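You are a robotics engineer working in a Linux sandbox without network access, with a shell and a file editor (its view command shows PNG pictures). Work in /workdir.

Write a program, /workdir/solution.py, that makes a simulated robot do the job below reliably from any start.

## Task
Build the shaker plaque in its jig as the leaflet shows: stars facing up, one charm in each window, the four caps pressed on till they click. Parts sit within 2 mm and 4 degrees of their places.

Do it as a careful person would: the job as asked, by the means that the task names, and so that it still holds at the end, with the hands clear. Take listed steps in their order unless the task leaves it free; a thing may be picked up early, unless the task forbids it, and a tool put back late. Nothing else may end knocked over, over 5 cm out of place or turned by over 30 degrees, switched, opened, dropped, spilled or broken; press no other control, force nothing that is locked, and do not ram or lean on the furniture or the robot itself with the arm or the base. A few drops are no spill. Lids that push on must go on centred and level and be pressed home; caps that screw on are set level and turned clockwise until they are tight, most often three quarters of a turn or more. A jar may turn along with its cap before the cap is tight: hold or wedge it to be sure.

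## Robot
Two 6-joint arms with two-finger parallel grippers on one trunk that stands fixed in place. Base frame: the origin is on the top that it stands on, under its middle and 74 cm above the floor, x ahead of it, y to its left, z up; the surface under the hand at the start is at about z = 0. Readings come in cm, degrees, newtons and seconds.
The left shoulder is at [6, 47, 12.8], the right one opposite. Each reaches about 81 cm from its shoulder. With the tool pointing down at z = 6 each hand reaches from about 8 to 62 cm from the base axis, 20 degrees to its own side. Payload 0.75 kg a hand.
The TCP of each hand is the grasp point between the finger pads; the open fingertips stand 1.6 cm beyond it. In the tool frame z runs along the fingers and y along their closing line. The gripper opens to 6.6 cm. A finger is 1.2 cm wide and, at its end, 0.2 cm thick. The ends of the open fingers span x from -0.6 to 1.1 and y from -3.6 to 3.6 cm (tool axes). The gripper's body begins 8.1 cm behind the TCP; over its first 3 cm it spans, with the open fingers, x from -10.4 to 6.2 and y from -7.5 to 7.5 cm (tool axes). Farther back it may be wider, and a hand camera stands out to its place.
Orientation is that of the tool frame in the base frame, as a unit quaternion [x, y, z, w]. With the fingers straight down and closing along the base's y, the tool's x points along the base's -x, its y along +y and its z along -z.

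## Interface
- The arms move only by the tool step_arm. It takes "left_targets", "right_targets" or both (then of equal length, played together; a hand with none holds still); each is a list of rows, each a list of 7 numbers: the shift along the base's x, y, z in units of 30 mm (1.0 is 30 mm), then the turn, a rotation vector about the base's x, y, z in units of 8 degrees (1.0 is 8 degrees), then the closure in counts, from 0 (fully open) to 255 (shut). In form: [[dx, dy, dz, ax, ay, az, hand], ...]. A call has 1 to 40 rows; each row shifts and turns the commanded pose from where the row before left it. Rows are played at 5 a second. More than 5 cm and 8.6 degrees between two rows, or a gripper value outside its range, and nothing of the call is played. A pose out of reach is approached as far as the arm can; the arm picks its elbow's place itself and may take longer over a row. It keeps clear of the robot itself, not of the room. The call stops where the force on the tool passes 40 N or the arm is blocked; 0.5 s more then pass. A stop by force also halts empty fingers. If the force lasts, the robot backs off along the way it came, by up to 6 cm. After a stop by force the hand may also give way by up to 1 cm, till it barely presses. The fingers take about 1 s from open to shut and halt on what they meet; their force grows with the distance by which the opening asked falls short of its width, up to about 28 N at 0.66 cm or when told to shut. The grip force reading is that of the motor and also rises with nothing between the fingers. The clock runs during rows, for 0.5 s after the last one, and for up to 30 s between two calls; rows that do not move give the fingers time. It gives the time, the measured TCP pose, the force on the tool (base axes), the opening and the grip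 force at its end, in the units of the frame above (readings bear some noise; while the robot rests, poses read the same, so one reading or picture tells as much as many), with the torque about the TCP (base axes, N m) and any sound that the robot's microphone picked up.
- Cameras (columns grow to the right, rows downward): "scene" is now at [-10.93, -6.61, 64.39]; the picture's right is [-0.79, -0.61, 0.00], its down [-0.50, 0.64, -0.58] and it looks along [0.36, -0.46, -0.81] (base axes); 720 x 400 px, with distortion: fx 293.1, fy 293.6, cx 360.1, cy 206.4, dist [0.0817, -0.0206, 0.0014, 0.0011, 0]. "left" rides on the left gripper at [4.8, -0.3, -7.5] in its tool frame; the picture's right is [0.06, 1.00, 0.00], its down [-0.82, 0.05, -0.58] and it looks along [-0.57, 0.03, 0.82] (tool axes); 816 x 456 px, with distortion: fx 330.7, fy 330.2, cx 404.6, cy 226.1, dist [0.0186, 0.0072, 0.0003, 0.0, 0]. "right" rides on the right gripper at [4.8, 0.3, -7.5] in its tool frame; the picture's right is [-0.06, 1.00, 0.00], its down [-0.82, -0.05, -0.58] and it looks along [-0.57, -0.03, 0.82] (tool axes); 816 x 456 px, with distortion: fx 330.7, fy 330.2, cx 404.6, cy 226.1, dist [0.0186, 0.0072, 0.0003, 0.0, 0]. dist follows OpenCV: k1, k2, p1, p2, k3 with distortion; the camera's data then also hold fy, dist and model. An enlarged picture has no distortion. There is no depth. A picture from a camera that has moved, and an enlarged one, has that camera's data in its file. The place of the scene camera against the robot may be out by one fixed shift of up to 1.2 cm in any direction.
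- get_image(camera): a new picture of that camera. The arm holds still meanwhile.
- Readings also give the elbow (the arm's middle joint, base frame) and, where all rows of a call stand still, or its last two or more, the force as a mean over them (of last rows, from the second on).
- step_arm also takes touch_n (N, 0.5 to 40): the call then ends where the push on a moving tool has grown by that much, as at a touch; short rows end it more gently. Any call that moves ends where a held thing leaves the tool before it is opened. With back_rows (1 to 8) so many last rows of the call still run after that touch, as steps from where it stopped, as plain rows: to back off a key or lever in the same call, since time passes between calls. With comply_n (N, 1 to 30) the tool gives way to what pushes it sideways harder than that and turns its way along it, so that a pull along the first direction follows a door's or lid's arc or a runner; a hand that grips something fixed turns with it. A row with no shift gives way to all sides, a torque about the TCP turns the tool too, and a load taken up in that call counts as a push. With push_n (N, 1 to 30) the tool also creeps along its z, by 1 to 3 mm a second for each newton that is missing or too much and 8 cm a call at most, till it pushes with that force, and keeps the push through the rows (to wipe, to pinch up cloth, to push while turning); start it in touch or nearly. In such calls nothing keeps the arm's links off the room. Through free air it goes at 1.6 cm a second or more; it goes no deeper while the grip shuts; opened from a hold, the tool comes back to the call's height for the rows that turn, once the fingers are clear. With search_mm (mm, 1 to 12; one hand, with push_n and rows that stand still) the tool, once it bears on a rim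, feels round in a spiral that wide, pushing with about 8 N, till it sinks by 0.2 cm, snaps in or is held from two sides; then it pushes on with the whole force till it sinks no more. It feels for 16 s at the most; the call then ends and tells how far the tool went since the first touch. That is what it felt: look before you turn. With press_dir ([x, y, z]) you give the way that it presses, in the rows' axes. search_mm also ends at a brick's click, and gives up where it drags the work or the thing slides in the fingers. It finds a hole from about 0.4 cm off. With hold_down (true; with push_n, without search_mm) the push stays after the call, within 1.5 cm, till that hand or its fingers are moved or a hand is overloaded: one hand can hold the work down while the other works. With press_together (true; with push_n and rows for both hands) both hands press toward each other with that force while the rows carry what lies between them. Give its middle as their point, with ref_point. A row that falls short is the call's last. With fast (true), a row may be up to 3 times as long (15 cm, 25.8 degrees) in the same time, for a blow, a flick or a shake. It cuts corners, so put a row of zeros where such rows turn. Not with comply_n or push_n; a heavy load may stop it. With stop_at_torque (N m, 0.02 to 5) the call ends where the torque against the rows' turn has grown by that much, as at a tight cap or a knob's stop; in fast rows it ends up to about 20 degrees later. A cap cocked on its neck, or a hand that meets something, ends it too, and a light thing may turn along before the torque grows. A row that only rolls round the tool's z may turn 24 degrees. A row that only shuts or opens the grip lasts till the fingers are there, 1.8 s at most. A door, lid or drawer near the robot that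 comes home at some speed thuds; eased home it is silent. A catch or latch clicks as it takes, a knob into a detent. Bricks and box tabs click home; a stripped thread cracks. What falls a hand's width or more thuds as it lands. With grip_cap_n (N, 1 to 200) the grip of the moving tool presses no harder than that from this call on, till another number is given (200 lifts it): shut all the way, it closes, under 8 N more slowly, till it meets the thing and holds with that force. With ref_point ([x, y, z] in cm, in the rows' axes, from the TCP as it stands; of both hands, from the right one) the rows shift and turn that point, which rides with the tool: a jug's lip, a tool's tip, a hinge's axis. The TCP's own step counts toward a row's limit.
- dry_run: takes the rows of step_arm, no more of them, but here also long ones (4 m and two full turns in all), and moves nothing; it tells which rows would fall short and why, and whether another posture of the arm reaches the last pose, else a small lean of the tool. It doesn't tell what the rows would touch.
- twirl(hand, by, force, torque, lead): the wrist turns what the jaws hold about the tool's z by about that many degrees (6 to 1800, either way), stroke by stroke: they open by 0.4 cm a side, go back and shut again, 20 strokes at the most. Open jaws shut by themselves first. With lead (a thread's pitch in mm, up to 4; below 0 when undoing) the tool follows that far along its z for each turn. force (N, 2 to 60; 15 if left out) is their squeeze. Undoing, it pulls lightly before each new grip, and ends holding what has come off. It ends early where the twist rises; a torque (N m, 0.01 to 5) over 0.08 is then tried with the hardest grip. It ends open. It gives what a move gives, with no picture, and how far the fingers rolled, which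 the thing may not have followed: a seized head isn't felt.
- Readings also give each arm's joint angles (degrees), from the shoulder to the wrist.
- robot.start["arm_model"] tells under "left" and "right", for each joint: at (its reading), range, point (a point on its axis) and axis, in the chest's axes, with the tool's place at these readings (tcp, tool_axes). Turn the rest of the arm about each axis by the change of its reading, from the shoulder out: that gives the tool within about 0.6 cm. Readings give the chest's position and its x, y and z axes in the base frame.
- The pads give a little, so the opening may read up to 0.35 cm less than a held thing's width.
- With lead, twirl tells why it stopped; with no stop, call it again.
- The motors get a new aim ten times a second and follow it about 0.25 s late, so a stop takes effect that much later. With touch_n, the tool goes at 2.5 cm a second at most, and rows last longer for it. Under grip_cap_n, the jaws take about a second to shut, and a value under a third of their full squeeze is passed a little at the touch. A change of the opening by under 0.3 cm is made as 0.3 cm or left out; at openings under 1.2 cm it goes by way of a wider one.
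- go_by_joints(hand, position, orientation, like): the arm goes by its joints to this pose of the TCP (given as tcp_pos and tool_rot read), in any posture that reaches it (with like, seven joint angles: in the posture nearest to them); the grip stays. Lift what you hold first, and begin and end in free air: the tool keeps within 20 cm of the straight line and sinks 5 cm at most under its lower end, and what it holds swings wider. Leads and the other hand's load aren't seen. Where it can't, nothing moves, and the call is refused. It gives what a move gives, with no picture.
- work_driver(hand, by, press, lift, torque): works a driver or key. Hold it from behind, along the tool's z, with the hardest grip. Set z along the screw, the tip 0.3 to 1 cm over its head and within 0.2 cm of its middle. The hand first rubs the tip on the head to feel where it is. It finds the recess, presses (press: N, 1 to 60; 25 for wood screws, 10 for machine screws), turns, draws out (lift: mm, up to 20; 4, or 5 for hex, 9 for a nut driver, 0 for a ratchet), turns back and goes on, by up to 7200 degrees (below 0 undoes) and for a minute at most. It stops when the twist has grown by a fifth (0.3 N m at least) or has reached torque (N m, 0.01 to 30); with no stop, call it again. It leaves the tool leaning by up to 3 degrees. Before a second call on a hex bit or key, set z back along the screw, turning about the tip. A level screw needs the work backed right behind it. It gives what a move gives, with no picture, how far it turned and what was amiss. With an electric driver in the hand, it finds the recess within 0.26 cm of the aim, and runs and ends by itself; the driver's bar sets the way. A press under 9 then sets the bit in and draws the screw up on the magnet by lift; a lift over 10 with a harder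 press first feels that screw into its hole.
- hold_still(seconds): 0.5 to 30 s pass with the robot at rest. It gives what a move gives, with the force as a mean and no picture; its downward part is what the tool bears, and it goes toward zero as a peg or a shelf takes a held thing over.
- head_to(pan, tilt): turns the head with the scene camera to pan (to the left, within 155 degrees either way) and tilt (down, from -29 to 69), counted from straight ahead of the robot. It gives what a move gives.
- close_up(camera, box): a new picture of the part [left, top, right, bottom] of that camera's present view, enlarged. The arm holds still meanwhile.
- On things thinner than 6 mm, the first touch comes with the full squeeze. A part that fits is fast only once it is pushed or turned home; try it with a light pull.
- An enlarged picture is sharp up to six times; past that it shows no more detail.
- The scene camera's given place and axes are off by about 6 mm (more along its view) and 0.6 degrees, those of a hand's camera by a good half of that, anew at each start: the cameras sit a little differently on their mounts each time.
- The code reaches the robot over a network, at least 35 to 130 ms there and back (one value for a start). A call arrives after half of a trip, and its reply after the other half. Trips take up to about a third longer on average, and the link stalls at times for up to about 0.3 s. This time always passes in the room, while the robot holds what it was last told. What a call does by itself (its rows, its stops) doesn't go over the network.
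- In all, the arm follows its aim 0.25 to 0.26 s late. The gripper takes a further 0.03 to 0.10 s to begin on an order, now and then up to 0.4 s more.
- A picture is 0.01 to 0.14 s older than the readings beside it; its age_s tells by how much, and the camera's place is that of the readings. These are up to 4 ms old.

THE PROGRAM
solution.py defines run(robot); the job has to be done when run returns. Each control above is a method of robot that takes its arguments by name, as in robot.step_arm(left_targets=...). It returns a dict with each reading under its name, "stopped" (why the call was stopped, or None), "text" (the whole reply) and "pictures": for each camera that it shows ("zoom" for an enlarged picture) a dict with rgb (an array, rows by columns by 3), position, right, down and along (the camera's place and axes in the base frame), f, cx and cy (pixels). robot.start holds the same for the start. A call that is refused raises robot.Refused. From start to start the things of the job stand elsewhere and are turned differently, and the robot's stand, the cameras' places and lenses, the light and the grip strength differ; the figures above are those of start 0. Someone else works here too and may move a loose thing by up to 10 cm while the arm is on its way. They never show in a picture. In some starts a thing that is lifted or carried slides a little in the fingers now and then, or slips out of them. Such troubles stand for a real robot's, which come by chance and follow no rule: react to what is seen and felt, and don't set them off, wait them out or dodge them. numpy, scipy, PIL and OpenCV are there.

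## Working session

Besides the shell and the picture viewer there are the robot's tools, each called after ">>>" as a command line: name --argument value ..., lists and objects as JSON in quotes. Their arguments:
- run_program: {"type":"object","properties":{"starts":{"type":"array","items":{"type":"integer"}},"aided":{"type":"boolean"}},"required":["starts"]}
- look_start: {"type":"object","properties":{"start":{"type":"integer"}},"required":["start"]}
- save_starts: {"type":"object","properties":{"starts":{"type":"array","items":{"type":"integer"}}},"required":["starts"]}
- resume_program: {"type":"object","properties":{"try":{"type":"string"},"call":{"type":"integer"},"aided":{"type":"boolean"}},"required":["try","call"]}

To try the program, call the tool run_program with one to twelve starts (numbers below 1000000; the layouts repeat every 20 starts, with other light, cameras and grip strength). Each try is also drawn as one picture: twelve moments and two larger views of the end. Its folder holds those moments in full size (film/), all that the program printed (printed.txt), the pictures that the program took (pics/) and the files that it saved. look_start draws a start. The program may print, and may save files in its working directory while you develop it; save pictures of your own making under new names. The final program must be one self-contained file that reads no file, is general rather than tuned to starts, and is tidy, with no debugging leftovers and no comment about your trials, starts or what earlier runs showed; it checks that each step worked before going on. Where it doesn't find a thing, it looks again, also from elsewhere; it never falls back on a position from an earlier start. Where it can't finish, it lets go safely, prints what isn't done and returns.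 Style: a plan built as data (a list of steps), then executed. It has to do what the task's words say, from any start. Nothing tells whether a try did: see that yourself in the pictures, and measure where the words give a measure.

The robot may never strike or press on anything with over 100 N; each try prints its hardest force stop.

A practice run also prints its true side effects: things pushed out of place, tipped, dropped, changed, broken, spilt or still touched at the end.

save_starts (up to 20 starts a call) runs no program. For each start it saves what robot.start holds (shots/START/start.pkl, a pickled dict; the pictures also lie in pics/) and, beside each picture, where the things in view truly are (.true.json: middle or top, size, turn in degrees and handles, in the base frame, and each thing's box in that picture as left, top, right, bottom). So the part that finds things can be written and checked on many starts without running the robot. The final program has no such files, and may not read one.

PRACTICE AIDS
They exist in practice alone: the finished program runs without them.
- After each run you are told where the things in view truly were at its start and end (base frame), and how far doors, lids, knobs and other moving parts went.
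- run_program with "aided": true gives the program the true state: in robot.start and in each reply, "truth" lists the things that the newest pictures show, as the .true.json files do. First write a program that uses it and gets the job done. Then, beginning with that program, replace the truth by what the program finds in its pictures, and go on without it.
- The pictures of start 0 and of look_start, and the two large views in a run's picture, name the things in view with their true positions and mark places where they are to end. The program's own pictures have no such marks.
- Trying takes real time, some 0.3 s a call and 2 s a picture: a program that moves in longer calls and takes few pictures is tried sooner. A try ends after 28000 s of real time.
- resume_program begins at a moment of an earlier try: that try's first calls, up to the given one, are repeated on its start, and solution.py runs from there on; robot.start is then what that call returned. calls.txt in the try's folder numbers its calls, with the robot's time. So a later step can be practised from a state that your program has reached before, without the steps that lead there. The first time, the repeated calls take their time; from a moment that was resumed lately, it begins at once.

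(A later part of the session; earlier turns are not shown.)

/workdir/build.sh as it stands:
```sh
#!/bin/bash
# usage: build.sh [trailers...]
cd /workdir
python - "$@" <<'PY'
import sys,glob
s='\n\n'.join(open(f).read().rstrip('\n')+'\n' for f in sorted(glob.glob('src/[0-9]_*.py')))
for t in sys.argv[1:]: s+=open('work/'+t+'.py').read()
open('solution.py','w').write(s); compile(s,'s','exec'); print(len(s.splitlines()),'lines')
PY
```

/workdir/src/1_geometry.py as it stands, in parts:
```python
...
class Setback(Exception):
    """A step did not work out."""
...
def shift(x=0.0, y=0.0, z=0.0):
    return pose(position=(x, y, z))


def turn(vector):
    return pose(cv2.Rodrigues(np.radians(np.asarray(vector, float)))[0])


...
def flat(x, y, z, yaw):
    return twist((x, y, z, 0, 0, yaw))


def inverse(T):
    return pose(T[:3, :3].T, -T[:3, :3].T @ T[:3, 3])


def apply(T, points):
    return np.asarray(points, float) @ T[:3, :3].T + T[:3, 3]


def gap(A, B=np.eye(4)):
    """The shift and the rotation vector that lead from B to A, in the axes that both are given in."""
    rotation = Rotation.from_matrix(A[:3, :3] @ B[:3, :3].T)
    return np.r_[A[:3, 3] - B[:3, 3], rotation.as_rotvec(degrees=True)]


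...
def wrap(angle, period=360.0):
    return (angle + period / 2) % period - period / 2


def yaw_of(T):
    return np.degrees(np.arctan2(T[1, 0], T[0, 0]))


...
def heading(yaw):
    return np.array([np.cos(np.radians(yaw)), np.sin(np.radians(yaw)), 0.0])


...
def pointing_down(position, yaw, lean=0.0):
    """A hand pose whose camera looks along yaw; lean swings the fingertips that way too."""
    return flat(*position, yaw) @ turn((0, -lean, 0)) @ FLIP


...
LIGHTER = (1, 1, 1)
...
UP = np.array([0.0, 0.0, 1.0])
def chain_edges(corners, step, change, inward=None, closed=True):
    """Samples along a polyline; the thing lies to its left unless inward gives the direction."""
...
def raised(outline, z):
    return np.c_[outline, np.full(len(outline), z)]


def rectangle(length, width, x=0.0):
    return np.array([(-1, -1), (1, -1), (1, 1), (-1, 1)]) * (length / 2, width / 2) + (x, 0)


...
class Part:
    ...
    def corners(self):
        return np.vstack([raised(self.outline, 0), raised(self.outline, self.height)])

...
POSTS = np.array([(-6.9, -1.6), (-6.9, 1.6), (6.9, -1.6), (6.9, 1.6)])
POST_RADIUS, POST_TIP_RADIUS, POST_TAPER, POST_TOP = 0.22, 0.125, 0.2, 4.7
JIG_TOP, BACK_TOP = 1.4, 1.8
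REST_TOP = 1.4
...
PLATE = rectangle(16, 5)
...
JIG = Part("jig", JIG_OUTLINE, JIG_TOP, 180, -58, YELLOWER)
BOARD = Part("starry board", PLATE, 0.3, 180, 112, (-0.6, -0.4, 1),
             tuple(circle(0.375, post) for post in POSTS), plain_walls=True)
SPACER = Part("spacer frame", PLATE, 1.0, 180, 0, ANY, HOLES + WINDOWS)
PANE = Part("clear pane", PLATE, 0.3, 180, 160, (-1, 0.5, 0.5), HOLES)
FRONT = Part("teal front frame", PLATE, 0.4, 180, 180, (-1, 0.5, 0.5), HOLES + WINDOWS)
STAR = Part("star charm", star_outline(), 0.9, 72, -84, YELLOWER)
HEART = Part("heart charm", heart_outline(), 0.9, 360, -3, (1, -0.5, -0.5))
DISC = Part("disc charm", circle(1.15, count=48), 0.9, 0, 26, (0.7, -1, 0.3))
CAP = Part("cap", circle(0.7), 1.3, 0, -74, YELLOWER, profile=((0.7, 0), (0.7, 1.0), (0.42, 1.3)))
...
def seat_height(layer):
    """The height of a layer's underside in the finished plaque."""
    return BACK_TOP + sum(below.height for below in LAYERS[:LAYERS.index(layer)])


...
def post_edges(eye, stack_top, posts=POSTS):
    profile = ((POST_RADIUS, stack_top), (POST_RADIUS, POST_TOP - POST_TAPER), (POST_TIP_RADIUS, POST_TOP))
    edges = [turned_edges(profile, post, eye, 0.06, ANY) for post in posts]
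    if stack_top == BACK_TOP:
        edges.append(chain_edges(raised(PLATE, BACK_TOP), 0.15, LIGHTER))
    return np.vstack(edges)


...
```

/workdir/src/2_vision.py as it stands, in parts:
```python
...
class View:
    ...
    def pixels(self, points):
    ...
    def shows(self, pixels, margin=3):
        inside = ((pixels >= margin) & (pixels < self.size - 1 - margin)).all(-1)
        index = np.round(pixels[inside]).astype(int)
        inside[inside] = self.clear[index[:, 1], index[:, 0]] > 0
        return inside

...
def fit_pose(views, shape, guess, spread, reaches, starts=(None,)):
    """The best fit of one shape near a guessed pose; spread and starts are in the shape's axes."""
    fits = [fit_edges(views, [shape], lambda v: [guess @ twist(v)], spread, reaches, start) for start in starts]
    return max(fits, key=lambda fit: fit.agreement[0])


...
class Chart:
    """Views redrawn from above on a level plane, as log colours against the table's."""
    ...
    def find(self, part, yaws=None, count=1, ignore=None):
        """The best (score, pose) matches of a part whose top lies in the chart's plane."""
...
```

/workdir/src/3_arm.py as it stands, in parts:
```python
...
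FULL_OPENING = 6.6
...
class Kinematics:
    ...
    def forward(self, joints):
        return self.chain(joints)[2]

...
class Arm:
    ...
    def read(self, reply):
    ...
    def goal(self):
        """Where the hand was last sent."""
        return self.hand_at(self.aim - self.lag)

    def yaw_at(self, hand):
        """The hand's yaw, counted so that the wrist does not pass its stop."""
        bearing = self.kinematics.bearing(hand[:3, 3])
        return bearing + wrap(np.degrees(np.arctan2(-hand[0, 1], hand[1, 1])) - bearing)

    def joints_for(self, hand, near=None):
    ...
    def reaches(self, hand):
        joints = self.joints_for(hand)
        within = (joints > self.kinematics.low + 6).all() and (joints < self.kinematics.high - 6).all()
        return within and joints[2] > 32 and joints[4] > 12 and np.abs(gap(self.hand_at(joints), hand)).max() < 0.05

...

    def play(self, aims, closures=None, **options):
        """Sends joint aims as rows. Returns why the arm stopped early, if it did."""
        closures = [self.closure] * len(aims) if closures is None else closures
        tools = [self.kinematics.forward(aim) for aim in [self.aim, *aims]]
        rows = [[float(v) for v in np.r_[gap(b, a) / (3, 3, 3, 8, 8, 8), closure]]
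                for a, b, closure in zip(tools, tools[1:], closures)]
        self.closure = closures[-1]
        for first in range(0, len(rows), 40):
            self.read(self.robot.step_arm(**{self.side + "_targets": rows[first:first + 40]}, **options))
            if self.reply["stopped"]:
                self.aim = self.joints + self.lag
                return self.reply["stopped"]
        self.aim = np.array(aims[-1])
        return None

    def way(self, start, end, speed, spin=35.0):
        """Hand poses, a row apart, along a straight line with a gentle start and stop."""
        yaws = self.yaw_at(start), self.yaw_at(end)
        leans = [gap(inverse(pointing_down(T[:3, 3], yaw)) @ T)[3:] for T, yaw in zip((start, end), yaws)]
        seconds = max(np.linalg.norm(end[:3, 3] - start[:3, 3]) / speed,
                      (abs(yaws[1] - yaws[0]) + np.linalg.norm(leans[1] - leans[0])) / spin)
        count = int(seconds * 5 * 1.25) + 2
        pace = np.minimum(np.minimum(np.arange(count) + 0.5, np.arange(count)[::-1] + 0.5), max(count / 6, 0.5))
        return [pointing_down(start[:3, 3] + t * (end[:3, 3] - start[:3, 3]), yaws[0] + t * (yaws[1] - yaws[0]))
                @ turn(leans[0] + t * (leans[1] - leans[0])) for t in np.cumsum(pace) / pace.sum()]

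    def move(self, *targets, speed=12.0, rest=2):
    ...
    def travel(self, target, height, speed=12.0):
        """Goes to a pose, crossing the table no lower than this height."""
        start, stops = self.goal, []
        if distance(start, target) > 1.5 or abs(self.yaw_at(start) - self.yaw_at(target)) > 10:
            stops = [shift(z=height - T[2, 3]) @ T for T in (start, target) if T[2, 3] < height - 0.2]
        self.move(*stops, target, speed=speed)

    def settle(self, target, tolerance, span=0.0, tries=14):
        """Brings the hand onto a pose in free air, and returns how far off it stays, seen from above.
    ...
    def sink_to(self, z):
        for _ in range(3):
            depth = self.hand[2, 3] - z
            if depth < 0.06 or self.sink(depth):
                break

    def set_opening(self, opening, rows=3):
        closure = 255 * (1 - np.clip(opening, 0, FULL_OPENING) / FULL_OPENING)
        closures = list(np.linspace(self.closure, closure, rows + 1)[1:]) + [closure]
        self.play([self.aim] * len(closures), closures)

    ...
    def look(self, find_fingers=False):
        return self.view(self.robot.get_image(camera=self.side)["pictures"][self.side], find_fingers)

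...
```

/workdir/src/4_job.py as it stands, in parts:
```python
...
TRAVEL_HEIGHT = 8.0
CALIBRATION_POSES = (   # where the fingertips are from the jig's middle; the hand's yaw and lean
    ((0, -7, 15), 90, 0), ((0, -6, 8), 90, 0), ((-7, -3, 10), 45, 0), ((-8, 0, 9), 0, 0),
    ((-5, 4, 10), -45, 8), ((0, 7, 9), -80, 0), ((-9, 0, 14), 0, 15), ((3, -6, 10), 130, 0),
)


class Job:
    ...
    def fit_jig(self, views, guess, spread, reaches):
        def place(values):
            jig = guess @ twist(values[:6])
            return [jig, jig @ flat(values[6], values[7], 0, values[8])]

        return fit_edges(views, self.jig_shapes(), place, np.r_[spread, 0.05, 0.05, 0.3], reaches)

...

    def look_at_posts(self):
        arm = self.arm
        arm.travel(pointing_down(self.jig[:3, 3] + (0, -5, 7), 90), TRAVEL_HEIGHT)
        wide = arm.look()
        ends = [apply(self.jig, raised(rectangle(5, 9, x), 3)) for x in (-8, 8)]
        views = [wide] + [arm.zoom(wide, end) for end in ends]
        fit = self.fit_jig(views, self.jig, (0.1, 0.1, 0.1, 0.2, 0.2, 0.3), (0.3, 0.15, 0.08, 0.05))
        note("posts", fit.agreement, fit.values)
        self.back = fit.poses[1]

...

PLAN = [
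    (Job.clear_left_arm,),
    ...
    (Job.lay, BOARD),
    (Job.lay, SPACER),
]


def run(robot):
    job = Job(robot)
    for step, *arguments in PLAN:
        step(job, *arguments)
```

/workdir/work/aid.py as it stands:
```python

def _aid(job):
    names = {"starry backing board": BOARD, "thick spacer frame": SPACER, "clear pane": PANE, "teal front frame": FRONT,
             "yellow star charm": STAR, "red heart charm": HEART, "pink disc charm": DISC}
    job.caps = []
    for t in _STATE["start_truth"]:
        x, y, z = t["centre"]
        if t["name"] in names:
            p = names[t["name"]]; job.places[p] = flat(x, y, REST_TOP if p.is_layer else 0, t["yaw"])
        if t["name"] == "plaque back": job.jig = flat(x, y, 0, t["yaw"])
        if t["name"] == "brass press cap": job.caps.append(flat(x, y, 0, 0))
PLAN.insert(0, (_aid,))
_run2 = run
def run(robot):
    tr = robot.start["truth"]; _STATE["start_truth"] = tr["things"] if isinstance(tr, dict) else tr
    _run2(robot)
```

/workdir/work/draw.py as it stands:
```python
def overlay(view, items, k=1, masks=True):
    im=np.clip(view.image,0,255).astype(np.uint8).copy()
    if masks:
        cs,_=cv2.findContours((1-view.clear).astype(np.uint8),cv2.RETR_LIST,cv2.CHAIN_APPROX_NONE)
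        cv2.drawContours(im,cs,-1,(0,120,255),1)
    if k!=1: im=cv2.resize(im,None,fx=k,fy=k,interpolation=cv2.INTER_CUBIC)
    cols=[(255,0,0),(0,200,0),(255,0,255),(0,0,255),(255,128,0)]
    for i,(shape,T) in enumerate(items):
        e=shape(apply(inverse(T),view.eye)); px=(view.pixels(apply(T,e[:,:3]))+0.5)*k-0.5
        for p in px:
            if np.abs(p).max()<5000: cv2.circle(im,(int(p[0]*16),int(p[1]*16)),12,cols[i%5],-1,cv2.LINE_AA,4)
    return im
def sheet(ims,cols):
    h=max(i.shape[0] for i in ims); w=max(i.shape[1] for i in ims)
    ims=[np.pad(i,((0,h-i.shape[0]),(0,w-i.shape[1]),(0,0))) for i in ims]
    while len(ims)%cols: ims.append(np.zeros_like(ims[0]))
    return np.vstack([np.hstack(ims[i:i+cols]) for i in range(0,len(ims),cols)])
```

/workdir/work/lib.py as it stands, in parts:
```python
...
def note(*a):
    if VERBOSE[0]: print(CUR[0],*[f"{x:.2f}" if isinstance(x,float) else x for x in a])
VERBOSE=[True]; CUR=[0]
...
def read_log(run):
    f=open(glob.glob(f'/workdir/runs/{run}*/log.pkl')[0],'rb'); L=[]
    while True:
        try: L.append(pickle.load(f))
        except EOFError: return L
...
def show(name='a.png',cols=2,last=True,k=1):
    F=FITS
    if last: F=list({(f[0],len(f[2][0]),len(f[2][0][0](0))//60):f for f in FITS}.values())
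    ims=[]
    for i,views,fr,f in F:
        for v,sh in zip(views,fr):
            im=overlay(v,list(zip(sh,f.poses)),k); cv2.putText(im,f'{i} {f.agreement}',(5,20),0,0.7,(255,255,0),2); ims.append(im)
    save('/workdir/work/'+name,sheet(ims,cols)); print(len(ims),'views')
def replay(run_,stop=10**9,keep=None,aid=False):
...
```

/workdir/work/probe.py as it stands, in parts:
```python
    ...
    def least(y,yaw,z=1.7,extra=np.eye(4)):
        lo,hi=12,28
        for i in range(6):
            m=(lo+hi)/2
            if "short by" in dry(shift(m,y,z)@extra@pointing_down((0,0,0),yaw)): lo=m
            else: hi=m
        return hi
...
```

```bash
cd /workdir && python - <<'EOF'
p='src/1_geometry.py'; s=open(p).read()
s=s.replace("JIG_TOP, BACK_TOP = 1.4, 1.8","JIG_TOP, BACK_RIM, BACK_TOP = 1.4, 1.8, 2.0")
s=s.replace("chain_edges(raised(PLATE, BACK_TOP), 0.15, LIGHTER)","chain_edges(raised(PLATE, BACK_RIM), 0.15, LIGHTER)")
open(p,'w').write(s)
p='src/3_arm.py'; s=open(p).read()
s=s.replace("""                return self.reply["stopped"]
        self.aim = np.array(aims[-1])
        return None
""","""                return self.reply["stopped"]
        self.aim = np.array(aims[-1])
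        return "out of reach" if "out of reach" in self.reply["text"] else None

    def may_go(self, hand):
        \"\"\"Whether the arm reaches a pose from above and stays clear of the robot, with some room to spare.\"\"\"
        if not self.reaches(hand):
            return False
        inward = shift(*-0.6 * heading(self.kinematics.bearing(hand[:3, 3])))
        way = self.way(self.goal, shift(z=12) @ hand, 100, 200) + [inward @ hand]
        rows = self.rows([self.joints_for(T) + self.lag for T in way], [self.closure] * len(way))
        text = self.robot.dry_run(**{self.side + "_targets": rows})["text"]
        return "fall short" not in text or f"row {len(rows)}" not in text
""")
s=s.replace("""    def play(self, aims, closures=None, **options):
        \"\"\"Sends joint aims as rows. Returns why the arm stopped early, if it did.\"\"\"
        closures = [self.closure] * len(aims) if closures is None else closures
        tools = [self.kinematics.forward(aim) for aim in [self.aim, *aims]]
        rows = [[float(v) for v in np.r_[gap(b, a) / (3, 3, 3, 8, 8, 8), closure]]
                for a, b, closure in zip(tools, tools[1:], closures)]
""","""    def rows(self, aims, closures):
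        tools = [self.kinematics.forward(aim) for aim in [self.aim, *aims]]
        return [[float(v) for v in np.r_[gap(b, a) / (3, 3, 3, 8, 8, 8), closure]]
                for a, b, closure in zip(tools, tools[1:], closures)]

    def play(self, aims, closures=None, **options):
        \"\"\"Sends joint aims as rows. Returns why the arm stopped early, if it did.\"\"\"
        closures = [self.closure] * len(aims) if closures is None else closures
        rows = self.rows(aims, closures)
""")
open(p,'w').write(s)

p='src/4_job.py'; s=open(p).read()
a=s.index("    def look_at_posts"); b=s.index("PLAN = [")
s=s[:a]+'''    def look_at_posts(self, yaw):
        arm = self.arm
        arm.travel(viewpoint(JIG, self.jig, yaw, 8), TRAVEL_HEIGHT)
        wide = arm.look()
        ends = [apply(self.jig, raised(rectangle(5, 9, x), 3)) for x in (-8, 8)]
        views = [wide] + [arm.zoom(wide, end) for end in ends]
        fit = self.fit_jig(views, self.jig, (0.1, 0.1, 0.1, 0.2, 0.2, 0.3), (0.3, 0.15, 0.08, 0.05))
        note("posts", fit.agreement, fit.values)
        self.back = fit.poses[1]

    def measure(self, part, guess):
        arm = self.arm
        wide = arm.look()
        reach = part.radius + 3
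        chart = Chart([wide], guess[:2, 3] - reach, guess[:2, 3] + reach, guess[2, 3] + part.height,
                      6 if part.is_layer else 16)
        score, guess = chart.find(part)[0]
        spread = (0.3, 0.3, 0.15, 0.3, 0.3, 4)
        fit = fit_pose([wide], part.edges, guess, spread, (0.5, 0.3, 0.15, 0.08))
        if not part.is_layer:
            zoom = arm.zoom(wide, apply(fit.poses[0], part.corners() * 1.4))
            fit = fit_pose([zoom], part.edges, guess, spread, (0.15, 0.08, 0.04), (fit.values,))
        note("measure", part.name, score, fit.agreement, fit.values, fit.poses[0][:3, 3], yaw_of(fit.poses[0]))
        return flat(*fit.poses[0][:3, 3], yaw_of(fit.poses[0]))

    def choose_grip(self, part, found):
        arm = self.arm
        bearing = arm.kinematics.bearing(found[:3, 3])
        options = []
        for grip in GRIPS[part]:
            hand = found @ grip.hand
            liking = abs(wrap(arm.yaw_at(hand) - (80 if part.is_layer else bearing))) + grip.cost
            options.append((liking, grip))
        for _, grip in sorted(options, key=lambda option: option[0]):
            if arm.may_go(found @ grip.hand):
                return grip
        raise Setback(f"the {part.name} is out of reach")

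    def pick(self, part, guess):
        arm = self.arm
        grip = self.choose_grip(part, guess)
        arm.travel(viewpoint(part, guess, arm.yaw_at(guess @ grip.hand), 8), TRAVEL_HEIGHT)
        found = self.measure(part, guess)
        grip = self.choose_grip(part, found)
        hand = found @ grip.hand
        if not part.is_layer:
            arm.travel(shift(z=2.5) @ hand, TRAVEL_HEIGHT)
            again = self.measure(part, found)
            found = flat(*again[:3, 3], yaw_of(found) + (wrap(yaw_of(again) - yaw_of(found), part.symmetry) if part.symmetry else 0))
            hand = found @ grip.hand
        arm.set_opening(min(grip.width + 1.6, FULL_OPENING))
        over = arm.over(hand, 0.9 if part is SPACER else 0.6)
        arm.travel(shift(z=1) @ over, arm.goal[2, 3], speed=8)
        off = arm.settle(over, 0.1, 3 * part.is_layer)
        arm.sink_to(hand[2, 3])
        note("at grip", off, gap(arm.hand, hand))
        arm.set_opening(0, 6)
        note("shut", arm.opening, arm.squeeze, gap(arm.hand, hand))
        held = inverse(arm.hand) @ found
        held[1, 3] = inverse(grip.hand)[1, 3]
        arm.move(shift(z=POST_TOP + 1.5 - found[2, 3]) @ arm.goal, speed=6)
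        return held, grip

    def in_hand(self, part, expected):
        arm = self.arm
        wide = arm.look()
        guess = wide.hand @ expected
        if part.is_layer:
            spread = (0.3, 0.2, 0.15, 1.5, 2, 1.5)
            ends = [apply(guess, raised(rectangle(6, 6.5, x), 0)) for x in (-6, 6)]
            views = [wide] + [arm.zoom(wide, end) for end in ends if wide.shows(wide.pixels(end)).sum() > 0
                              and apply(inverse(wide.hand), end)[:, 0].mean() < 4]
        else:
            spread = (0.15, 0.15, 0.1, 3, 3, 6)
            views = [arm.zoom(wide, apply(guess, part.corners() * 1.5))]
        fit = fit_pose(views, part.edges, guess, spread, (0.4, 0.25, 0.15, 0.08, 0.04))
        note("in hand", part.name, fit.agreement, fit.values, np.sqrt(np.diag(np.linalg.inv(fit.information))))
        return inverse(wide.hand) @ fit.poses[0]

    def nearest_turn(self, part, place, held):
        """The place, turned by one of the part's symmetries so that the hand has to turn least."""
        now = self.arm.hand @ held
        if not part.symmetry:
            return place @ turn((0, 0, yaw_of(now) - yaw_of(place)))
        return place @ turn((0, 0, part.symmetry * round(wrap(yaw_of(now) - yaw_of(place)) / part.symmetry)))

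    def lay(self, layer):
        arm = self.arm
        self.look_at_posts(0 if layer is SPACER else 90)
        held, grip = self.pick(layer, self.places[layer])
        back = self.nearest_turn(layer, self.back, held)
        arm.travel(back @ shift(z=POST_TOP + 1.2) @ inverse(held), POST_TOP + 1.5)
        held = self.in_hand(layer, held)
        entry = back @ shift(z=POST_TOP - 0.1) @ inverse(held)
        off = arm.settle(arm.over(entry, 0.45), 0.06, 7)
        arm.sink_to(entry[2, 3] - 0.2)
        note("entered", off, gap(arm.hand, entry), arm.force)
        drop = max(0.05 - grip.depth, 0.1)
        arm.move(shift(z=seat_height(layer) + drop - POST_TOP + 0.1) @ entry, speed=2.5)
        note("down", gap(arm.hand @ held, back @ shift(z=seat_height(layer))), arm.force)
        self.in_hand(layer, held)
        arm.set_opening(grip.width + 1.2)
        arm.move(shift(z=TRAVEL_HEIGHT - arm.goal[2, 3]) @ arm.goal, speed=8)
        arm.set_opening(FULL_OPENING)
        self.stack_top = seat_height(layer) + layer.height

    def drop_in(self, charm, window):
        arm = self.arm
        held, grip = self.pick(charm, self.places[charm])
        place = self.nearest_turn(charm, self.back @ shift(window, 0, seat_height(SPACER)), held)
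        arm.travel(place @ shift(z=3.2) @ inverse(held), POST_TOP + 1.5)
        held = self.in_hand(charm, held)
        hand = place @ inverse(held)
        hand = shift(z=self.stack_top + 0.05 - hand[2, 3]) @ hand
        off = arm.settle(arm.over(hand, 0.8), 0.06)
        arm.sink_to(hand[2, 3])
        note("at window", off, gap(arm.hand @ held, place), arm.force)
        arm.set_opening(grip.width + 0.7, 5)
        arm.move(shift(z=3) @ arm.goal, speed=6)
        arm.set_opening(FULL_OPENING)
        found = self.measure(charm, place)
        note("placed", gap(found, place))

    def press_cap(self, index):
        arm = self.arm
        held, grip = self.pick(CAP, self.caps[index])
        place = self.nearest_turn(CAP, self.back @ shift(*POSTS[index], POST_TOP), held)
        arm.travel(place @ shift(z=2.5) @ inverse(held), POST_TOP + 1.5)
        self.in_hand(CAP, held)
        entry = place @ shift(z=-0.1) @ inverse(held)
        off = arm.settle(arm.over(entry, 0.4), 0.04)
        arm.sink_to(entry[2, 3] - 0.15)
        note("entered", off, gap(arm.hand, entry), arm.force)
        arm.move(shift(z=-0.8) @ entry, speed=1)
        note("down", gap(arm.hand, entry), arm.force)
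        for force in (6, 12, 18, 26):
            arm.play([arm.aim] * 8, push_n=force)
            note("push", force, gap(arm.hand, entry), arm.force, arm.reply["text"].split("right_elbow")[1].split("chest")[0])
        self.in_hand(CAP, held)
        arm.set_opening(2.6)
        note("open", gap(arm.hand, entry), arm.force)
        arm.move(shift(z=5) @ arm.goal, speed=6)
        note("up", gap(arm.hand, arm.goal), arm.force)
        arm.set_opening(FULL_OPENING)


'''+s[b:]
s=s.replace('''    (Job.lay, SPACER),
''','''    (Job.lay, SPACER),
    (Job.drop_in, STAR, -4),
    (Job.drop_in, HEART, 0),
    (Job.drop_in, DISC, 4),
    (Job.lay, PANE),
    (Job.lay, FRONT),
    (Job.press_cap, 0),
    (Job.press_cap, 1),
    (Job.press_cap, 2),
    (Job.press_cap, 3),
''')
s=s.replace('''    ((0, -7, 15), 90, 0), ((0, -6, 8), 90, 0), ((-7, -3, 10), 45, 0), ((-8, 0, 9), 0, 0),
    ((-5, 4, 10), -45, 8), ((0, 7, 9), -80, 0), ((-9, 0, 14), 0, 15), ((3, -6, 10), 130, 0),
)
''','''    ((0, -7, 15), 90, 0), ((0, -6, 8), 90, 0), ((3, -6, 10), 130, 0), ((-3, -3, 10), 45, 0), ((0, 0, 9), 0, 0),
    ((-4, 0, 14), 0, 15), ((0, 7, 9), -70, 0),
)


@dataclass
class Grip:
    """A way to hold a part, in the part's axes."""
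    width: float
    depth: float        # height of the fingertips over the part's underside
    yaw: float
    centre: tuple = (0, 0)
    lean: float = 0.0
    cost: float = 0.0

    @property
    def hand(self):
        return pointing_down((*self.centre, self.depth), self.yaw, self.lean)


def across(depth):
    return [Grip(5.0, depth, yaw) for yaw in (0, 180)]


GRIPS = {
    BOARD: across(-0.25),
    SPACER: [Grip(4.8, 0.4, yaw, lean=lean, cost=-lean) for yaw in (-90, 90) for lean in (0, -10, -20)],
    PANE: across(-0.25),
    FRONT: across(-0.2),
    STAR: [Grip(2.15, 0.55, yaw + flip, 0.175 * heading(yaw + 90)[:2]) for yaw in range(0, 360, 72) for flip in (0, 180)],
    HEART: [Grip(2.08, 0.55, yaw) for yaw in (0, 180)] + [Grip(2.3, 0.55, yaw, (0, 0.4), cost=40) for yaw in (-90, 90)],
    DISC: [Grip(2.3, 0.55, yaw) for yaw in range(0, 360, 15)],
    CAP: [Grip(1.4, 0.45, yaw) for yaw in range(0, 360, 15)],
}


def viewpoint(part, place, yaw, height):
    """A hand pose from which the camera sees the whole of a part."""
    behind = -((apply(place, part.corners()) - place[:3, 3]) @ heading(yaw)).min()
    return pointing_down(place[:3, 3] * (1, 1, 0) - max(behind - 3.8, 0) * heading(yaw) + height * UP, yaw)
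''')
s=s.replace('''            liking = abs(wrap(arm.yaw_at(hand) - (80 if part.is_layer else bearing))) + grip.cost''','''            liking = abs(wrap(arm.yaw_at(hand) - (45 if part.is_layer else bearing))) + grip.cost''')
open(p,'w').write(s)
EOF
./build.sh dev aid
```

```text
1101 lines
```

>>> run_program --starts '[0]' --aided true

```text
start 0: the program ran to its end; ended at 645 s after 359 calls; force stops 0; side effects: none; picture: runs/010_start0/film.png
truly, at the start (base frame, cm): starry backing board middle [38.2, -23.7, 1.6], turned -93.0 degrees; thick spacer frame middle [20.9, -43.7, 1.9], turned -90.0 degrees; clear pane middle [30.2, -43.4, 1.6], turned -95.0 degrees; teal front frame middle [39.2, -43.5, 1.6], turned -86.0 degrees; yellow star charm middle [44.6, -19.6, 0.5], turned -59.0 degrees; red heart charm middle [18.5, -8.8, 0.5], turned -78.0 degrees; pink disc charm middle [35.9, -10.8, 0.5], turned 73.0 degrees; brass press cap middle [40.2, -12.4, 0.7], turned -60.0 degrees; brass press cap middle [19.6, -29.6, 0.7], turned 78.0 degrees; brass press cap middle [34.1, -6.2, 0.7], turned 103.0 degrees; brass press cap middle [26.2, -1.0, 0.7], turned 68.0 degrees; keeper bar middle [38.9, 49.8, 0.5], turned -90.0 degrees; washi stand leaflet middle [58.3, 29.8, 13.3], turned -90.0 degrees; iron stand base middle [28.9, 29.8, 5.1], turned -90.0 degrees; wooden spindle middle [39.9, 20.8, 3.7], turned 90.0 degrees; plaque back middle [27.9, -23.2, 2.8], turned -90.0 degrees
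truly, at the end (base frame, cm): starry backing board middle [27.8, -23.3, 2.2], turned -90.0 degrees; thick spacer frame middle [27.8, -23.3, 2.8], turned -90.0 degrees; clear pane middle [27.9, -23.3, 3.5], turned -90.0 degrees; teal front frame middle [27.9, -23.3, 3.8], turned -90.0 degrees; yellow star charm middle [27.6, -19.6, 2.8], turned -91.0 degrees; red heart charm middle [27.6, -23.5, 2.8], turned -88.0 degrees; pink disc charm middle [27.5, -27.6, 2.8], turned 73.0 degrees; brass press cap middle [27.1, 7.1, 0.7], turned 44.0 degrees; brass press cap middle [35.4, -14.6, 0.7], turned 41.0 degrees; brass press cap middle [26.3, -29.7, 5.0], turned 107.0 degrees; brass press cap middle [29.6, -29.8, 5.0], turned 73.0 degrees; plaque back middle [27.9, -23.2, 2.8], turned -90.0 degrees; keeper bar middle [38.9, 49.8, 0.5], turned -90.0 degrees; washi stand leaflet middle [58.3, 29.8, 13.3], turned -90.0 degrees; iron stand base middle [28.9, 29.8, 5.1], turned -90.0 degrees; shaker plaque leaflet middle [58.3, -27.2, 13.3], turned -90.0 degrees
```

```bash
cd /workdir && cat runs/010_start0/notes.txt | tail -n +8
```

```text
14 26s errors [ 0.33  0.42 -0.27 -0.51 -0.22  0.03  0.87 -0.09 -0.03 -3.28  1.27 -0.65 -0.28  0.08 -0.21 -0.12 -0.22  0.26]
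18 33s posts [0.92 0.79] [ 0.01 -0.01  0.03 -0.13  0.1   0.05  0.01  0.01  0.  ]
21 36s measure starry board 0.90 [0.85] [-0.03 -0.06 -0.08  0.02  0.07 -0.22] [ 38.21 -23.78   1.32] 86.78
27 50s at grip 0.08 [-0.04  0.08 -0.07  0.13 -0.2  -0.08]
28 52s shut 4.89 27.60 [-0.05  0.08 -0.08  0.22 -0.11 -0.08]
32 58s in hand starry board [0.94] [ 0.08 -0.    0.02  0.05 -0.77  0.09] [0.02 0.01 0.02 0.15 0.15 0.05]
36 70s entered 0.02 [-0.05 -0.05 -0.24 -0.33  0.38 -0.08] [0.3 0.1 0.7]
37 73s down [-0.02  0.01  0.28 -0.4   0.48  0.02] [-0.3  0.   0.7]
39 73s in hand starry board [0.89] [ 0.01 -0.    0.02 -0.07  0.22 -0.06] [0.02 0.   0.01 0.18 0.15 0.05]
46 83s posts [0.94 0.56] [-0.   -0.01  0.04  0.07  0.03  0.04 -0.01 -0.01  0.09]
49 87s measure spacer frame 0.31 [0.87] [ 0.04 -0.14 -0.13  0.01 -0.13  0.08] [ 20.82 -43.71   1.27] 90.08
55 100s at grip 0.05 [-0.02  0.12 -0.1   0.18 -0.27 -0.2 ]
56 103s shut 4.69 27.60 [-0.06  0.09 -0.14  0.18 -0.15 -0.2 ]
61 109s in hand spacer frame [0.96] [-0.   -0.02 -0.    0.02 -0.05 -0.07] [0.   0.   0.   0.12 0.05 0.02]
65 121s entered 0.07 [-0.09  0.03 -0.21 -0.14  0.39 -0.09] [-0.7 -0.1  0.5]
66 124s down [-0.03  0.11  0.13 -0.17  0.37 -0.03] [0.5 0.2 0.7]
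69 124s in hand spacer frame [0.93] [-0.01 -0.   -0.   -0.24  0.01 -0.02] [0.   0.   0.   0.11 0.04 0.02]
76 132s measure star charm 0.89 [0.58] [-0.05 -0.    0.02  0.02  0.01 -2.39] [ 44.49 -19.74   0.02] 13.61
80 135s measure star charm 0.90 [0.74] [-0.09 -0.03  0.17  0.01  0.02 -2.79] [ 44.47 -19.79   0.19] 13.21
85 146s at grip 0.04 [-0.15 -0.03 -0.1  -0.05  0.15 -0.37]
86 148s shut 2.17 28.20 [-0.15 -0.01 -0.1  -0.05  0.15 -0.37]
90 154s in hand star charm [0.9] [ 0.04 -0.05  0.07  1.06 -0.67  0.26] [0.02 0.01 0.04 0.68 0.59 0.32]
94 167s at window 0.05 [-0.1  -0.05  0.45 -0.13  0.34 -0.01] [-1.5 -1.   0.4]
99 174s measure star charm 0.92 [0.73] [-0.11  0.09  0.16  0.    0.01 -1.84] [ 27.74 -19.1    2.5 ] 54.16
99 174s placed [-0.14  0.08  0.16 -0.07  0.04 72.03]
103 179s measure heart charm 0.94 [0.96] [ 0.02 -0.05 -0.07 -0.04 -0.03  1.74] [18.52 -8.7  -0.07] -78.26
107 181s measure heart charm 0.93 [0.95] [ 0.09  0.   -0.01 -0.05 -0.02  1.7 ] [18.54 -8.72 -0.08] -78.30
112 194s at grip 0.03 [-0.17  0.02 -0.03  0.45  0.3   0.03]
113 196s shut 1.96 28.30 [-0.22 -0.13 -0.2   0.02  0.51  0.03]
117 202s in hand heart charm [0.93] [-0.01 -0.01  0.03 -0.26 -0.22  0.33] [0.01 0.01 0.02 0.53 0.41 0.41]
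122 218s at window 0.03 [-0.12 -0.08  0.51 -0.22  0.2  -0.23] [-1.2 -1.6  0.3]
127 225s measure heart charm 0.85 [0.96] [ 0.03  0.05 -0.09  0.02  0.02 -2.16] [ 27.63 -23.21   2.25] -90.16
127 225s placed [-0.25 -0.03 -0.09 -0.03  0.07 -0.29]
131 229s measure disc charm 0.94 [0.99] [-0.04  0.01 -0.1   0.05 -0.05  0.27] [ 35.89 -10.76  -0.1 ] 0.27
135 231s measure disc charm 0.95 [0.98] [-0.03 -0.02 -0.01  0.04 -0.06  0.35] [ 35.9  -10.74  -0.11] 0.35
139 240s at grip 0.06 [-0.1   0.06 -0.04  0.31  0.41  0.15]
140 242s shut 2.18 27.20 [-0.12  0.02 -0.2   0.01  0.53  0.25]
144 248s in hand disc charm [0.95] [ 0.02  0.02 -0.03  0.58 -0.63  0.19] [0.01 0.01 0.02 0.49 0.5  2.91]
146 255s at window 0.05 [-0.03 -0.05  0.57  0.21  0.29  0.12] [-0.4 -0.7  0.7]
151 261s measure disc charm 0.83 [0.65] [ 0.01 -0.02 -0.17 -0.03  0.04  0.06] [ 27.81 -27.35   2.17] 0.06
151 261s placed [-0.08 -0.17 -0.17 -0.03  0.07  0.01]
155 264s posts [0.92 0.65] [ 0.    0.   -0.02 -0.   -0.09  0.02  0.06  0.02 -0.34]
158 268s measure clear pane 0.50 [0.84] [-0.14 -0.01 -0.11  0.    0.01  1.28] [ 30.15 -43.43   1.29] 85.28
164 282s at grip 0.10 [-0.01  0.11  0.03  0.6  -0.41 -0.29]
165 284s shut 4.89 27.80 [-0.05  0.09 -0.01  0.53 -0.16 -0.29]
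169 290s in hand clear pane [0.94] [-0.   -0.01 -0.03 -0.02 -0.38  0.  ] [0.02 0.01 0.02 0.23 0.18 0.06]
171 296s entered 0.03 [-0.08 -0.07 -0.4  -0.03  0.66 -0.04] [-1.1 -1.1  0. ]
172 298s down [0.03 0.03 0.2  0.   0.53 0.03] [0.6 1.  1.4]
174 298s in hand clear pane [0.79] [ 0.01  0.01  0.04  0.02  0.34 -0.06] [0.02 0.01 0.01 0.25 0.16 0.05]
181 305s posts [0.91 0.65] [-0.01 -0.   -0.    0.   -0.03 -0.    0.05  0.01 -0.34]
184 309s measure teal front frame 0.78 [0.98] [ 0.02  0.05 -0.08  0.02  0.16  0.94] [ 39.1  -43.53   1.32] 93.94
191 326s at grip 0.09 [-0.05  0.1   0.06  0.05 -0.06  0.29]
192 329s shut 4.89 27.60 [-0.2   0.08 -0.16 -0.22  0.49  0.29]
196 336s in hand teal front frame [0.9] [-0.01 -0.01  0.04 -0.01  0.07  0.4 ] [0.01 0.   0.01 0.16 0.08 0.04]
202 355s entered 0.06 [-0.08  0.03 -0.28 -0.15  0.36  0.2 ] [0.5 0.2 1.1]
203 356s down [-0.05  0.08  0.35 -0.22  0.46  0.23] [0.4 0.  2.3]
205 356s in hand teal front frame [0.92] [-0.    0.    0.01 -0.02 -0.07 -0.03] [0.01 0.   0.01 0.18 0.08 0.04]
212 365s measure cap 0.92 [0.72] [-0.04 -0.03  0.11 -0.02  0.02  0.06] [ 40.21 -12.38   0.11] 0.06
216 367s measure cap 0.90 [0.98] [-0.09 -0.06  0.22 -0.01  0.04 -0.18] [ 40.16 -12.45   0.33] -0.18
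222 382s at grip 0.04 [-0.05 -0.06 -0.04  0.22  0.14 -0.02]
223 385s shut 1.30 27.50 [-0.01 -0.05 -0.05  0.11  0.08 -0.13]
227 390s in hand cap [0.87] [-0.04 -0.03 -0.02  0.67 -0.18  0.18] [0.02 0.02 0.07 1.78 1.82 3.99]
234 411s entered 0.02 [ 0.24  0.33 -0.14  0.12 -0.05 -0.33] [3.2 2.8 8.2]
235 412s down [ 0.25  0.36 -0.23  0.63 -0.32 -0.15] [ 2.   0.5 14.1]
236 415s push 6 [ 0.25  0.36 -0.21  0.63 -0.33 -0.41] [3.3 4.6 6.2] : [12.1, -38.2, 41.49]
right joints allow a turn about the tool's z of: [160.0, -180.0]

237 417s push 12 [ 0.27  0.36 -0.23  0.72 -0.54 -0.4 ] [ 2.2  2.8 12.1] : [12.11, -38.32, 41.5]
right joints allow a turn about the tool's z of: [160.0, -180.0]

238 419s push 18 [ 0.54  0.67 -0.66  1.52 -1.18 -0.34] [ 3.9  2.5 14.1] : [12.22, -38.12, 41.4]
right joints allow a turn about the tool's z of: [160.0, -180.0]

239 421s push 26 [ 0.61  0.75 -1.15  1.88 -1.38 -0.39] [ 1.4  0.1 25.1] : [12.3, -37.9, 41.29]
right joints allow a turn about the tool's z of: [160.0, -180.0]

241 421s in hand cap [0.34] [ 0.04  0.02  0.03 -0.35  0.5   0.19] [0.03 0.04 0.08 2.82 2.66 5.38]
242 423s open [ 0.18  1.17 -1.16  2.37 -1.05  0.24] [-0.5  1.7 24.4]
243 426s up [-0.49 -0.01 -2.8  -1.33  1.14  0.2 ] [ 0.   0.4 -1.4]
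248 430s measure cap 0.88 [0.97] [-0.06 -0.03  0.3  -0.08  0.07 -0.2 ] [ 19.47 -29.64   0.3 ] -0.20
252 433s measure cap 0.82 [0.99] [ 0.05  0.05 -0.05 -0.01  0.02  0.24] [ 19.45 -29.67   0.25] 0.24
257 445s at grip 0.08 [-0.04 -0.02 -0.06  0.41  0.04 -0.06]
258 447s shut 1.34 28.30 [-0.12 -0.11 -0.14  0.18  0.31 -0.17]
262 453s in hand cap [0.95] [-0.03 -0.03 -0.01  0.24 -0.05  0.17] [0.02 0.02 0.07 1.8  1.79 3.72]
269 472s entered 0.03 [ 0.19  0.29 -0.21  0.55 -0.09 -0.32] [ 1.   2.3 11.1]
270 473s down [ 0.22  0.32 -0.24  0.79 -0.36 -0.3 ] [ 1.5 -0.1 11.5]
271 475s push 6 [ 0.23  0.31 -0.25  0.79 -0.36 -0.41] [3.4 3.6 5.3] : [13.59, -37.61, 40.9]
right joints allow a turn about the tool's z of: [160.0, -180.0]

272 478s push 12 [ 0.26  0.34 -0.29  0.89 -0.57 -0.4 ] [ 2.4  1.  11.5] : [13.59, -37.61, 40.9]
right joints allow a turn about the tool's z of: [160.0, -180.0]

273 480s push 18 [ 0.54  0.62 -0.68  1.64 -1.11 -0.45] [ 4.   1.2 14.7] : [13.7, -37.41, 40.79]
right joints allow a turn about the tool's z of: [160.0, -180.0]

274 482s push 26 [ 0.71  0.77 -1.05  2.24 -1.58 -0.5 ] [ 0.5  0.1 25.6] : [13.81, -37.28, 40.7]
right joints allow a turn about the tool's z of: [160.0, -180.0]

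276 482s in hand cap [0.3] [ 0.03  0.07  0.02 -0.21  0.22 -0.52] [0.03 0.03 0.08 2.79 2.64 5.7 ]
277 484s open [ 0.33  0.96 -1.71  1.92 -1.33  0.52] [ 2.9  3.8 11.3]
278 487s up [-0.49  0.06 -2.45 -0.4   1.06  0.09] [ 1.2  0.5 -1.2]
283 491s measure cap 0.94 [0.82] [-0.05 -0.03  0.15 -0.01  0.   -0.84] [34.1  -6.18  0.15] -0.84
287 494s measure cap 0.90 [1.] [-0.05 -0.07  0.15 -0.02  0.05 -0.11] [34.04 -6.26  0.3 ] -0.11
293 506s at grip 0.07 [-0.12  0.09 -0.11  0.17 -0.01 -0.01]
294 508s shut 1.34 27.00 [-0.21  0.09 -0.31  0.12  0.09 -0.16]
298 515s in hand cap [0.9] [-0.02 -0.03 -0.    0.17  0.13  0.25] [0.01 0.02 0.07 2.13 1.65 4.05]
309 548s entered 0.04 [ 0.07  0.32 -0.12  0.34 -0.05 -0.14] [2.6 1.  4.5]
310 550s down [ 0.16  0.26 -0.38  0.35 -0.03 -0.11] [-3.2 -1.6 17.1]
311 552s push 6 [ 0.15  0.26 -0.38  0.25 -0.09 -0.11] [ 0.6  0.5 12.3] : [7.4, -45.88, 43.32]
right joints allow a turn about the tool's z of: [190.0, -150.0]

312 554s push 12 [ 0.16  0.26 -0.38  0.41 -0.13 -0.11] [-0.1  0.1 10.4] : [7.4, -45.88, 43.32]
right joints allow a turn about the tool's z of: [190.0, -150.0]

313 556s push 18 [ 0.2   0.31 -0.44  0.53 -0.33 -0.25] [-2.1 -1.6 18.5] : [7.4, -45.88, 43.32]
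right joints allow a turn about the tool's z of: [190.0, -150.0]

314 559s push 26 [ 0.3   0.43 -0.92  0.89 -0.64 -0.29] [-3.7 -3.7 30.3] : [7.62, -45.71, 43.3]
right joints allow a turn about the tool's z of: [190.0, -150.0]

316 559s in hand cap [0.57] [-0.    0.   -0.02  0.32 -0.23 -0.29] [0.03 0.03 0.07 2.46 2.37 5.28]
317 561s open [-0.03  0.74 -0.95  0.95 -0.52 -0.28] [-7.7 -1.4 31.3]
318 563s up [-0.76 -0.3  -1.51 -0.84  1.35  0.02] [ 0.2 -0.2 -1.7]
323 570s measure cap 0.92 [0.7] [-0.03 -0.05  0.04 -0.   -0.    0.14] [26.22 -1.    0.04] 0.14
327 572s measure cap 0.92 [1.] [-0.08 -0.12  0.3  -0.04  0.08 -0.09] [26.19 -1.07  0.34] -0.09
332 584s at grip 0.07 [-0.06 -0.13 -0.42 -0.76  0.37 -0.21]
333 587s shut 1.34 28.20 [-0.05 -0.12 -0.43 -0.76  0.37 -0.21]
337 594s in hand cap [0.82] [-0.03 -0.03 -0.02  0.39 -0.4  -0.22] [0.02 0.02 0.07 2.23 1.8  4.06]
349 628s entered 0.06 [ 0.09  0.22 -0.34 -0.07  0.36  0.07] [ 0.4 -0.8  7.2]
350 629s down [ 0.19  0.26 -0.39  0.23 -0.14 -0.41] [-2.3 -2.  17.6]
351 632s push 6 [ 0.16  0.24 -0.37  0.23 -0.13 -0.26] [ 0.7 -0.3  9.3] : [9.6, -44.51, 43.11]
right joints allow a turn about the tool's z of: [200.0, -150.0]

352 634s push 12 [ 0.19  0.26 -0.38  0.39 -0.17 -0.25] [-1.4  0.  12. ] : [9.6, -44.51, 43.11]
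right joints allow a turn about the tool's z of: [200.0, -150.0]

353 636s push 18 [ 0.28  0.34 -0.42  0.63 -0.57 -0.39] [-3.6 -1.  19. ] : [9.6, -44.51, 43.11]
right joints allow a turn about the tool's z of: [200.0, -150.0]

354 638s push 26 [ 0.33  0.43 -0.8   0.77 -0.74 -0.19] [-4.  -2.6 23.3] : [9.8, -44.4, 42.98]
right joints allow a turn about the tool's z of: [200.0, -150.0]

356 638s in hand cap [0.71] [ 0.04 -0.01  0.01  0.01  0.29 -0.9 ] [0.02 0.03 0.07 2.33 2.11 4.9 ]
357 640s open [ 0.76  0.15 -0.78  0.96 -1.26 -0.43] [ 1.9 -2.6 16.1]
358 643s up [-0.77 -0.4  -1.2  -0.6   1.08 -0.29] [-0.8  0.  -2.9]
```

```bash
cd /workdir/work && cat > t2.py <<'EOF'
from lib import *
L=read_log('010')
def tr(i,key):
    t=L[i][2].get('truth'); t=t['things'] if isinstance(t,dict) else t
    return [(x['centre'],x['tilt']) for x in t or [] if key in x['name'] and (key!='cap' or x['centre'][2]>2)]
for i in list(range(227,244))+list(range(305,319)): print(i,L[i][0],tr(i,'cap'))
for i in (99,127,151,174,205,227,243,278,318,358): print(i,tr(i,'charm'))
print(set(k for l in L for k in l[2]))
VERBOSE[0]=False
replay('010',360,keep=(212,216,227,241,252,316),aid=True); show(cols=2)
EOF
python t2.py
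```

```text
227 close_up [([26.5, -16.4, 6.9], 1)]
228 step_arm [([26.5, -16.2, 5.5], 1)]
229 step_arm [([26.5, -16.2, 5.4], 0)]
230 step_arm [([26.5, -16.2, 5.4], 0)]
231 step_arm [([26.5, -16.2, 5.4], 0)]
232 step_arm [([26.5, -16.2, 5.4], 0)]
233 step_arm [([26.5, -16.2, 5.4], 2)]
234 step_arm [([26.6, -16.0, 5.0], 47)]
235 step_arm [([26.6, -16.0, 4.9], 51)]
236 step_arm [([26.6, -16.0, 4.9], 51)]
237 step_arm [([26.6, -16.0, 4.9], 51)]
238 step_arm [([26.9, -15.7, 4.8], 76)]
239 step_arm [([27.0, -15.6, 4.7], 89)]
240 get_image [([27.0, -15.6, 4.7], 89)]
241 close_up [([27.0, -15.6, 4.7], 89)]
242 step_arm [([27.0, -15.5, 4.7], 89)]
243 step_arm [([27.1, -15.6, 4.7], 91)]
305 step_arm [([26.3, -30.1, 5.7], 31)]
306 step_arm [([26.3, -30.1, 5.8], 31)]
307 step_arm [([26.3, -30.1, 5.8], 31)]
308 step_arm [([26.3, -29.9, 5.3], 31)]
309 step_arm [([26.4, -29.8, 5.3], 31)]
310 step_arm [([26.4, -29.9, 5.0], 33)]
311 step_arm [([26.4, -29.9, 5.0], 33)]
312 step_arm [([26.4, -29.9, 5.0], 33)]
313 step_arm [([26.5, -29.9, 5.0], 34)]
314 step_arm [([26.5, -29.8, 5.0], 34)]
315 get_image [([26.5, -29.8, 5.0], 34)]
316 close_up [([26.5, -29.8, 5.0], 34)]
317 step_arm [([26.6, -29.8, 5.0], 34)]
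318 step_arm [([26.5, -29.9, 5.0], 34)]
99 [([28.0, -19.1, 2.8], 0), ([18.5, -8.8, 0.5], 0), ([35.9, -10.8, 0.5], 0)]
127 [([28.0, -19.1, 2.8], 0), ([27.6, -23.2, 2.8], 0), ([35.9, -10.8, 0.5], 0)]
151 [([28.1, -19.2, 2.8], 0), ([27.7, -23.3, 2.8], 0), ([27.8, -27.4, 2.8], 0)]
174 [([28.1, -19.2, 2.8], 0), ([27.7, -23.3, 2.8], 0), ([27.8, -27.4, 2.8], 0)]
205 [([28.1, -19.2, 2.8], 0), ([27.7, -23.3, 2.8], 0), ([27.8, -27.4, 2.8], 0)]
227 [([28.2, -19.2, 2.8], 0), ([27.8, -23.3, 2.8], 0), ([27.9, -27.4, 2.8], 0)]
243 [([28.2, -19.2, 2.7], 0), ([27.8, -23.4, 2.7], 0), ([27.9, -27.4, 2.7], 0)]
278 [([27.3, -19.6, 3.1], 10), ([27.3, -23.5, 3.1], 10), ([27.4, -27.6, 3.1], 10)]
318 [([27.7, -19.7, 2.8], 0), ([27.8, -23.6, 2.8], 0), ([27.5, -27.8, 2.8], 0)]
358 [([27.6, -19.6, 2.8], 0), ([27.6, -23.5, 2.8], 0), ([27.5, -27.6, 2.8], 0)]
{"right joints allow a turn about the tool's z of", '3.59 times; it has an f, cx and cy of its own', 'right_tool_rot', 'right_gripper_width', '5.96 times; it has an f, cx and cy of its own', 'left_grasp_force', 'truth', 'left_gripper_width', 'left_mean force', '2.00 times; it has an f, cx and cy of its own', '2.07 times; it has an f, cx and cy of its own', 'time_s', 'right_tcp_pos', '5.55 times; it has an f, cx and cy of its own', '2.28 times; it has an f, cx and cy of its own', 'arm_model', '3.06 times; it has an f, cx and cy of its own', 'left_wrist_torque', '4.78 times; it has an f, cx and cy of its own', 'right_mean force', 'stopped', '5.59 times; it has an f, cx and cy of its own', '4.12 times; it has an f, cx and cy of its own', 'every row is in reach', 'left_tool_rot', 'chest position', 'right_ft_force', '2.27 times; it has an f, cx and cy of its own', '3.11 times; it has an f, cx and cy of its own', 'chest axes', 'text', '5.98 times; it has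 an f, cx and cy of its own', '4.76 times; it has an f, cx and cy of its own', 'taken', '4.67 times; it has an f, cx and cy of its own', '4.63 times; it has an f, cx and cy of its own', '3.18 times; it has an f, cx and cy of its own', 'left_ft_force', 'right_wrist_torque', '3.65 times; it has an f, cx and cy of its own', '5.68 times; it has an f, cx and cy of its own', '2.11 times; it has an f, cx and cy of its own', 'pictures', 'left_elbow', 'left_joint angles', '4.66 times; it has an f, cx and cy of its own', '4.87 times; it has an f, cx and cy of its own', '4.13 times; it has an f, cx and cy of its own', '4.09 times; it has an f, cx and cy of its own', '4.16 times; it has an f, cx and cy of its own', '5.97 times; it has an f, cx and cy of its own', 'right_joint angles', '4.45 times; it has an f, cx and cy of its own', 'left_tcp_pos', 'head pan, tilt', 'right_elbow', '2.01 times; it has an f, cx and cy of its own', 'right_grasp_force'}
6 views
```

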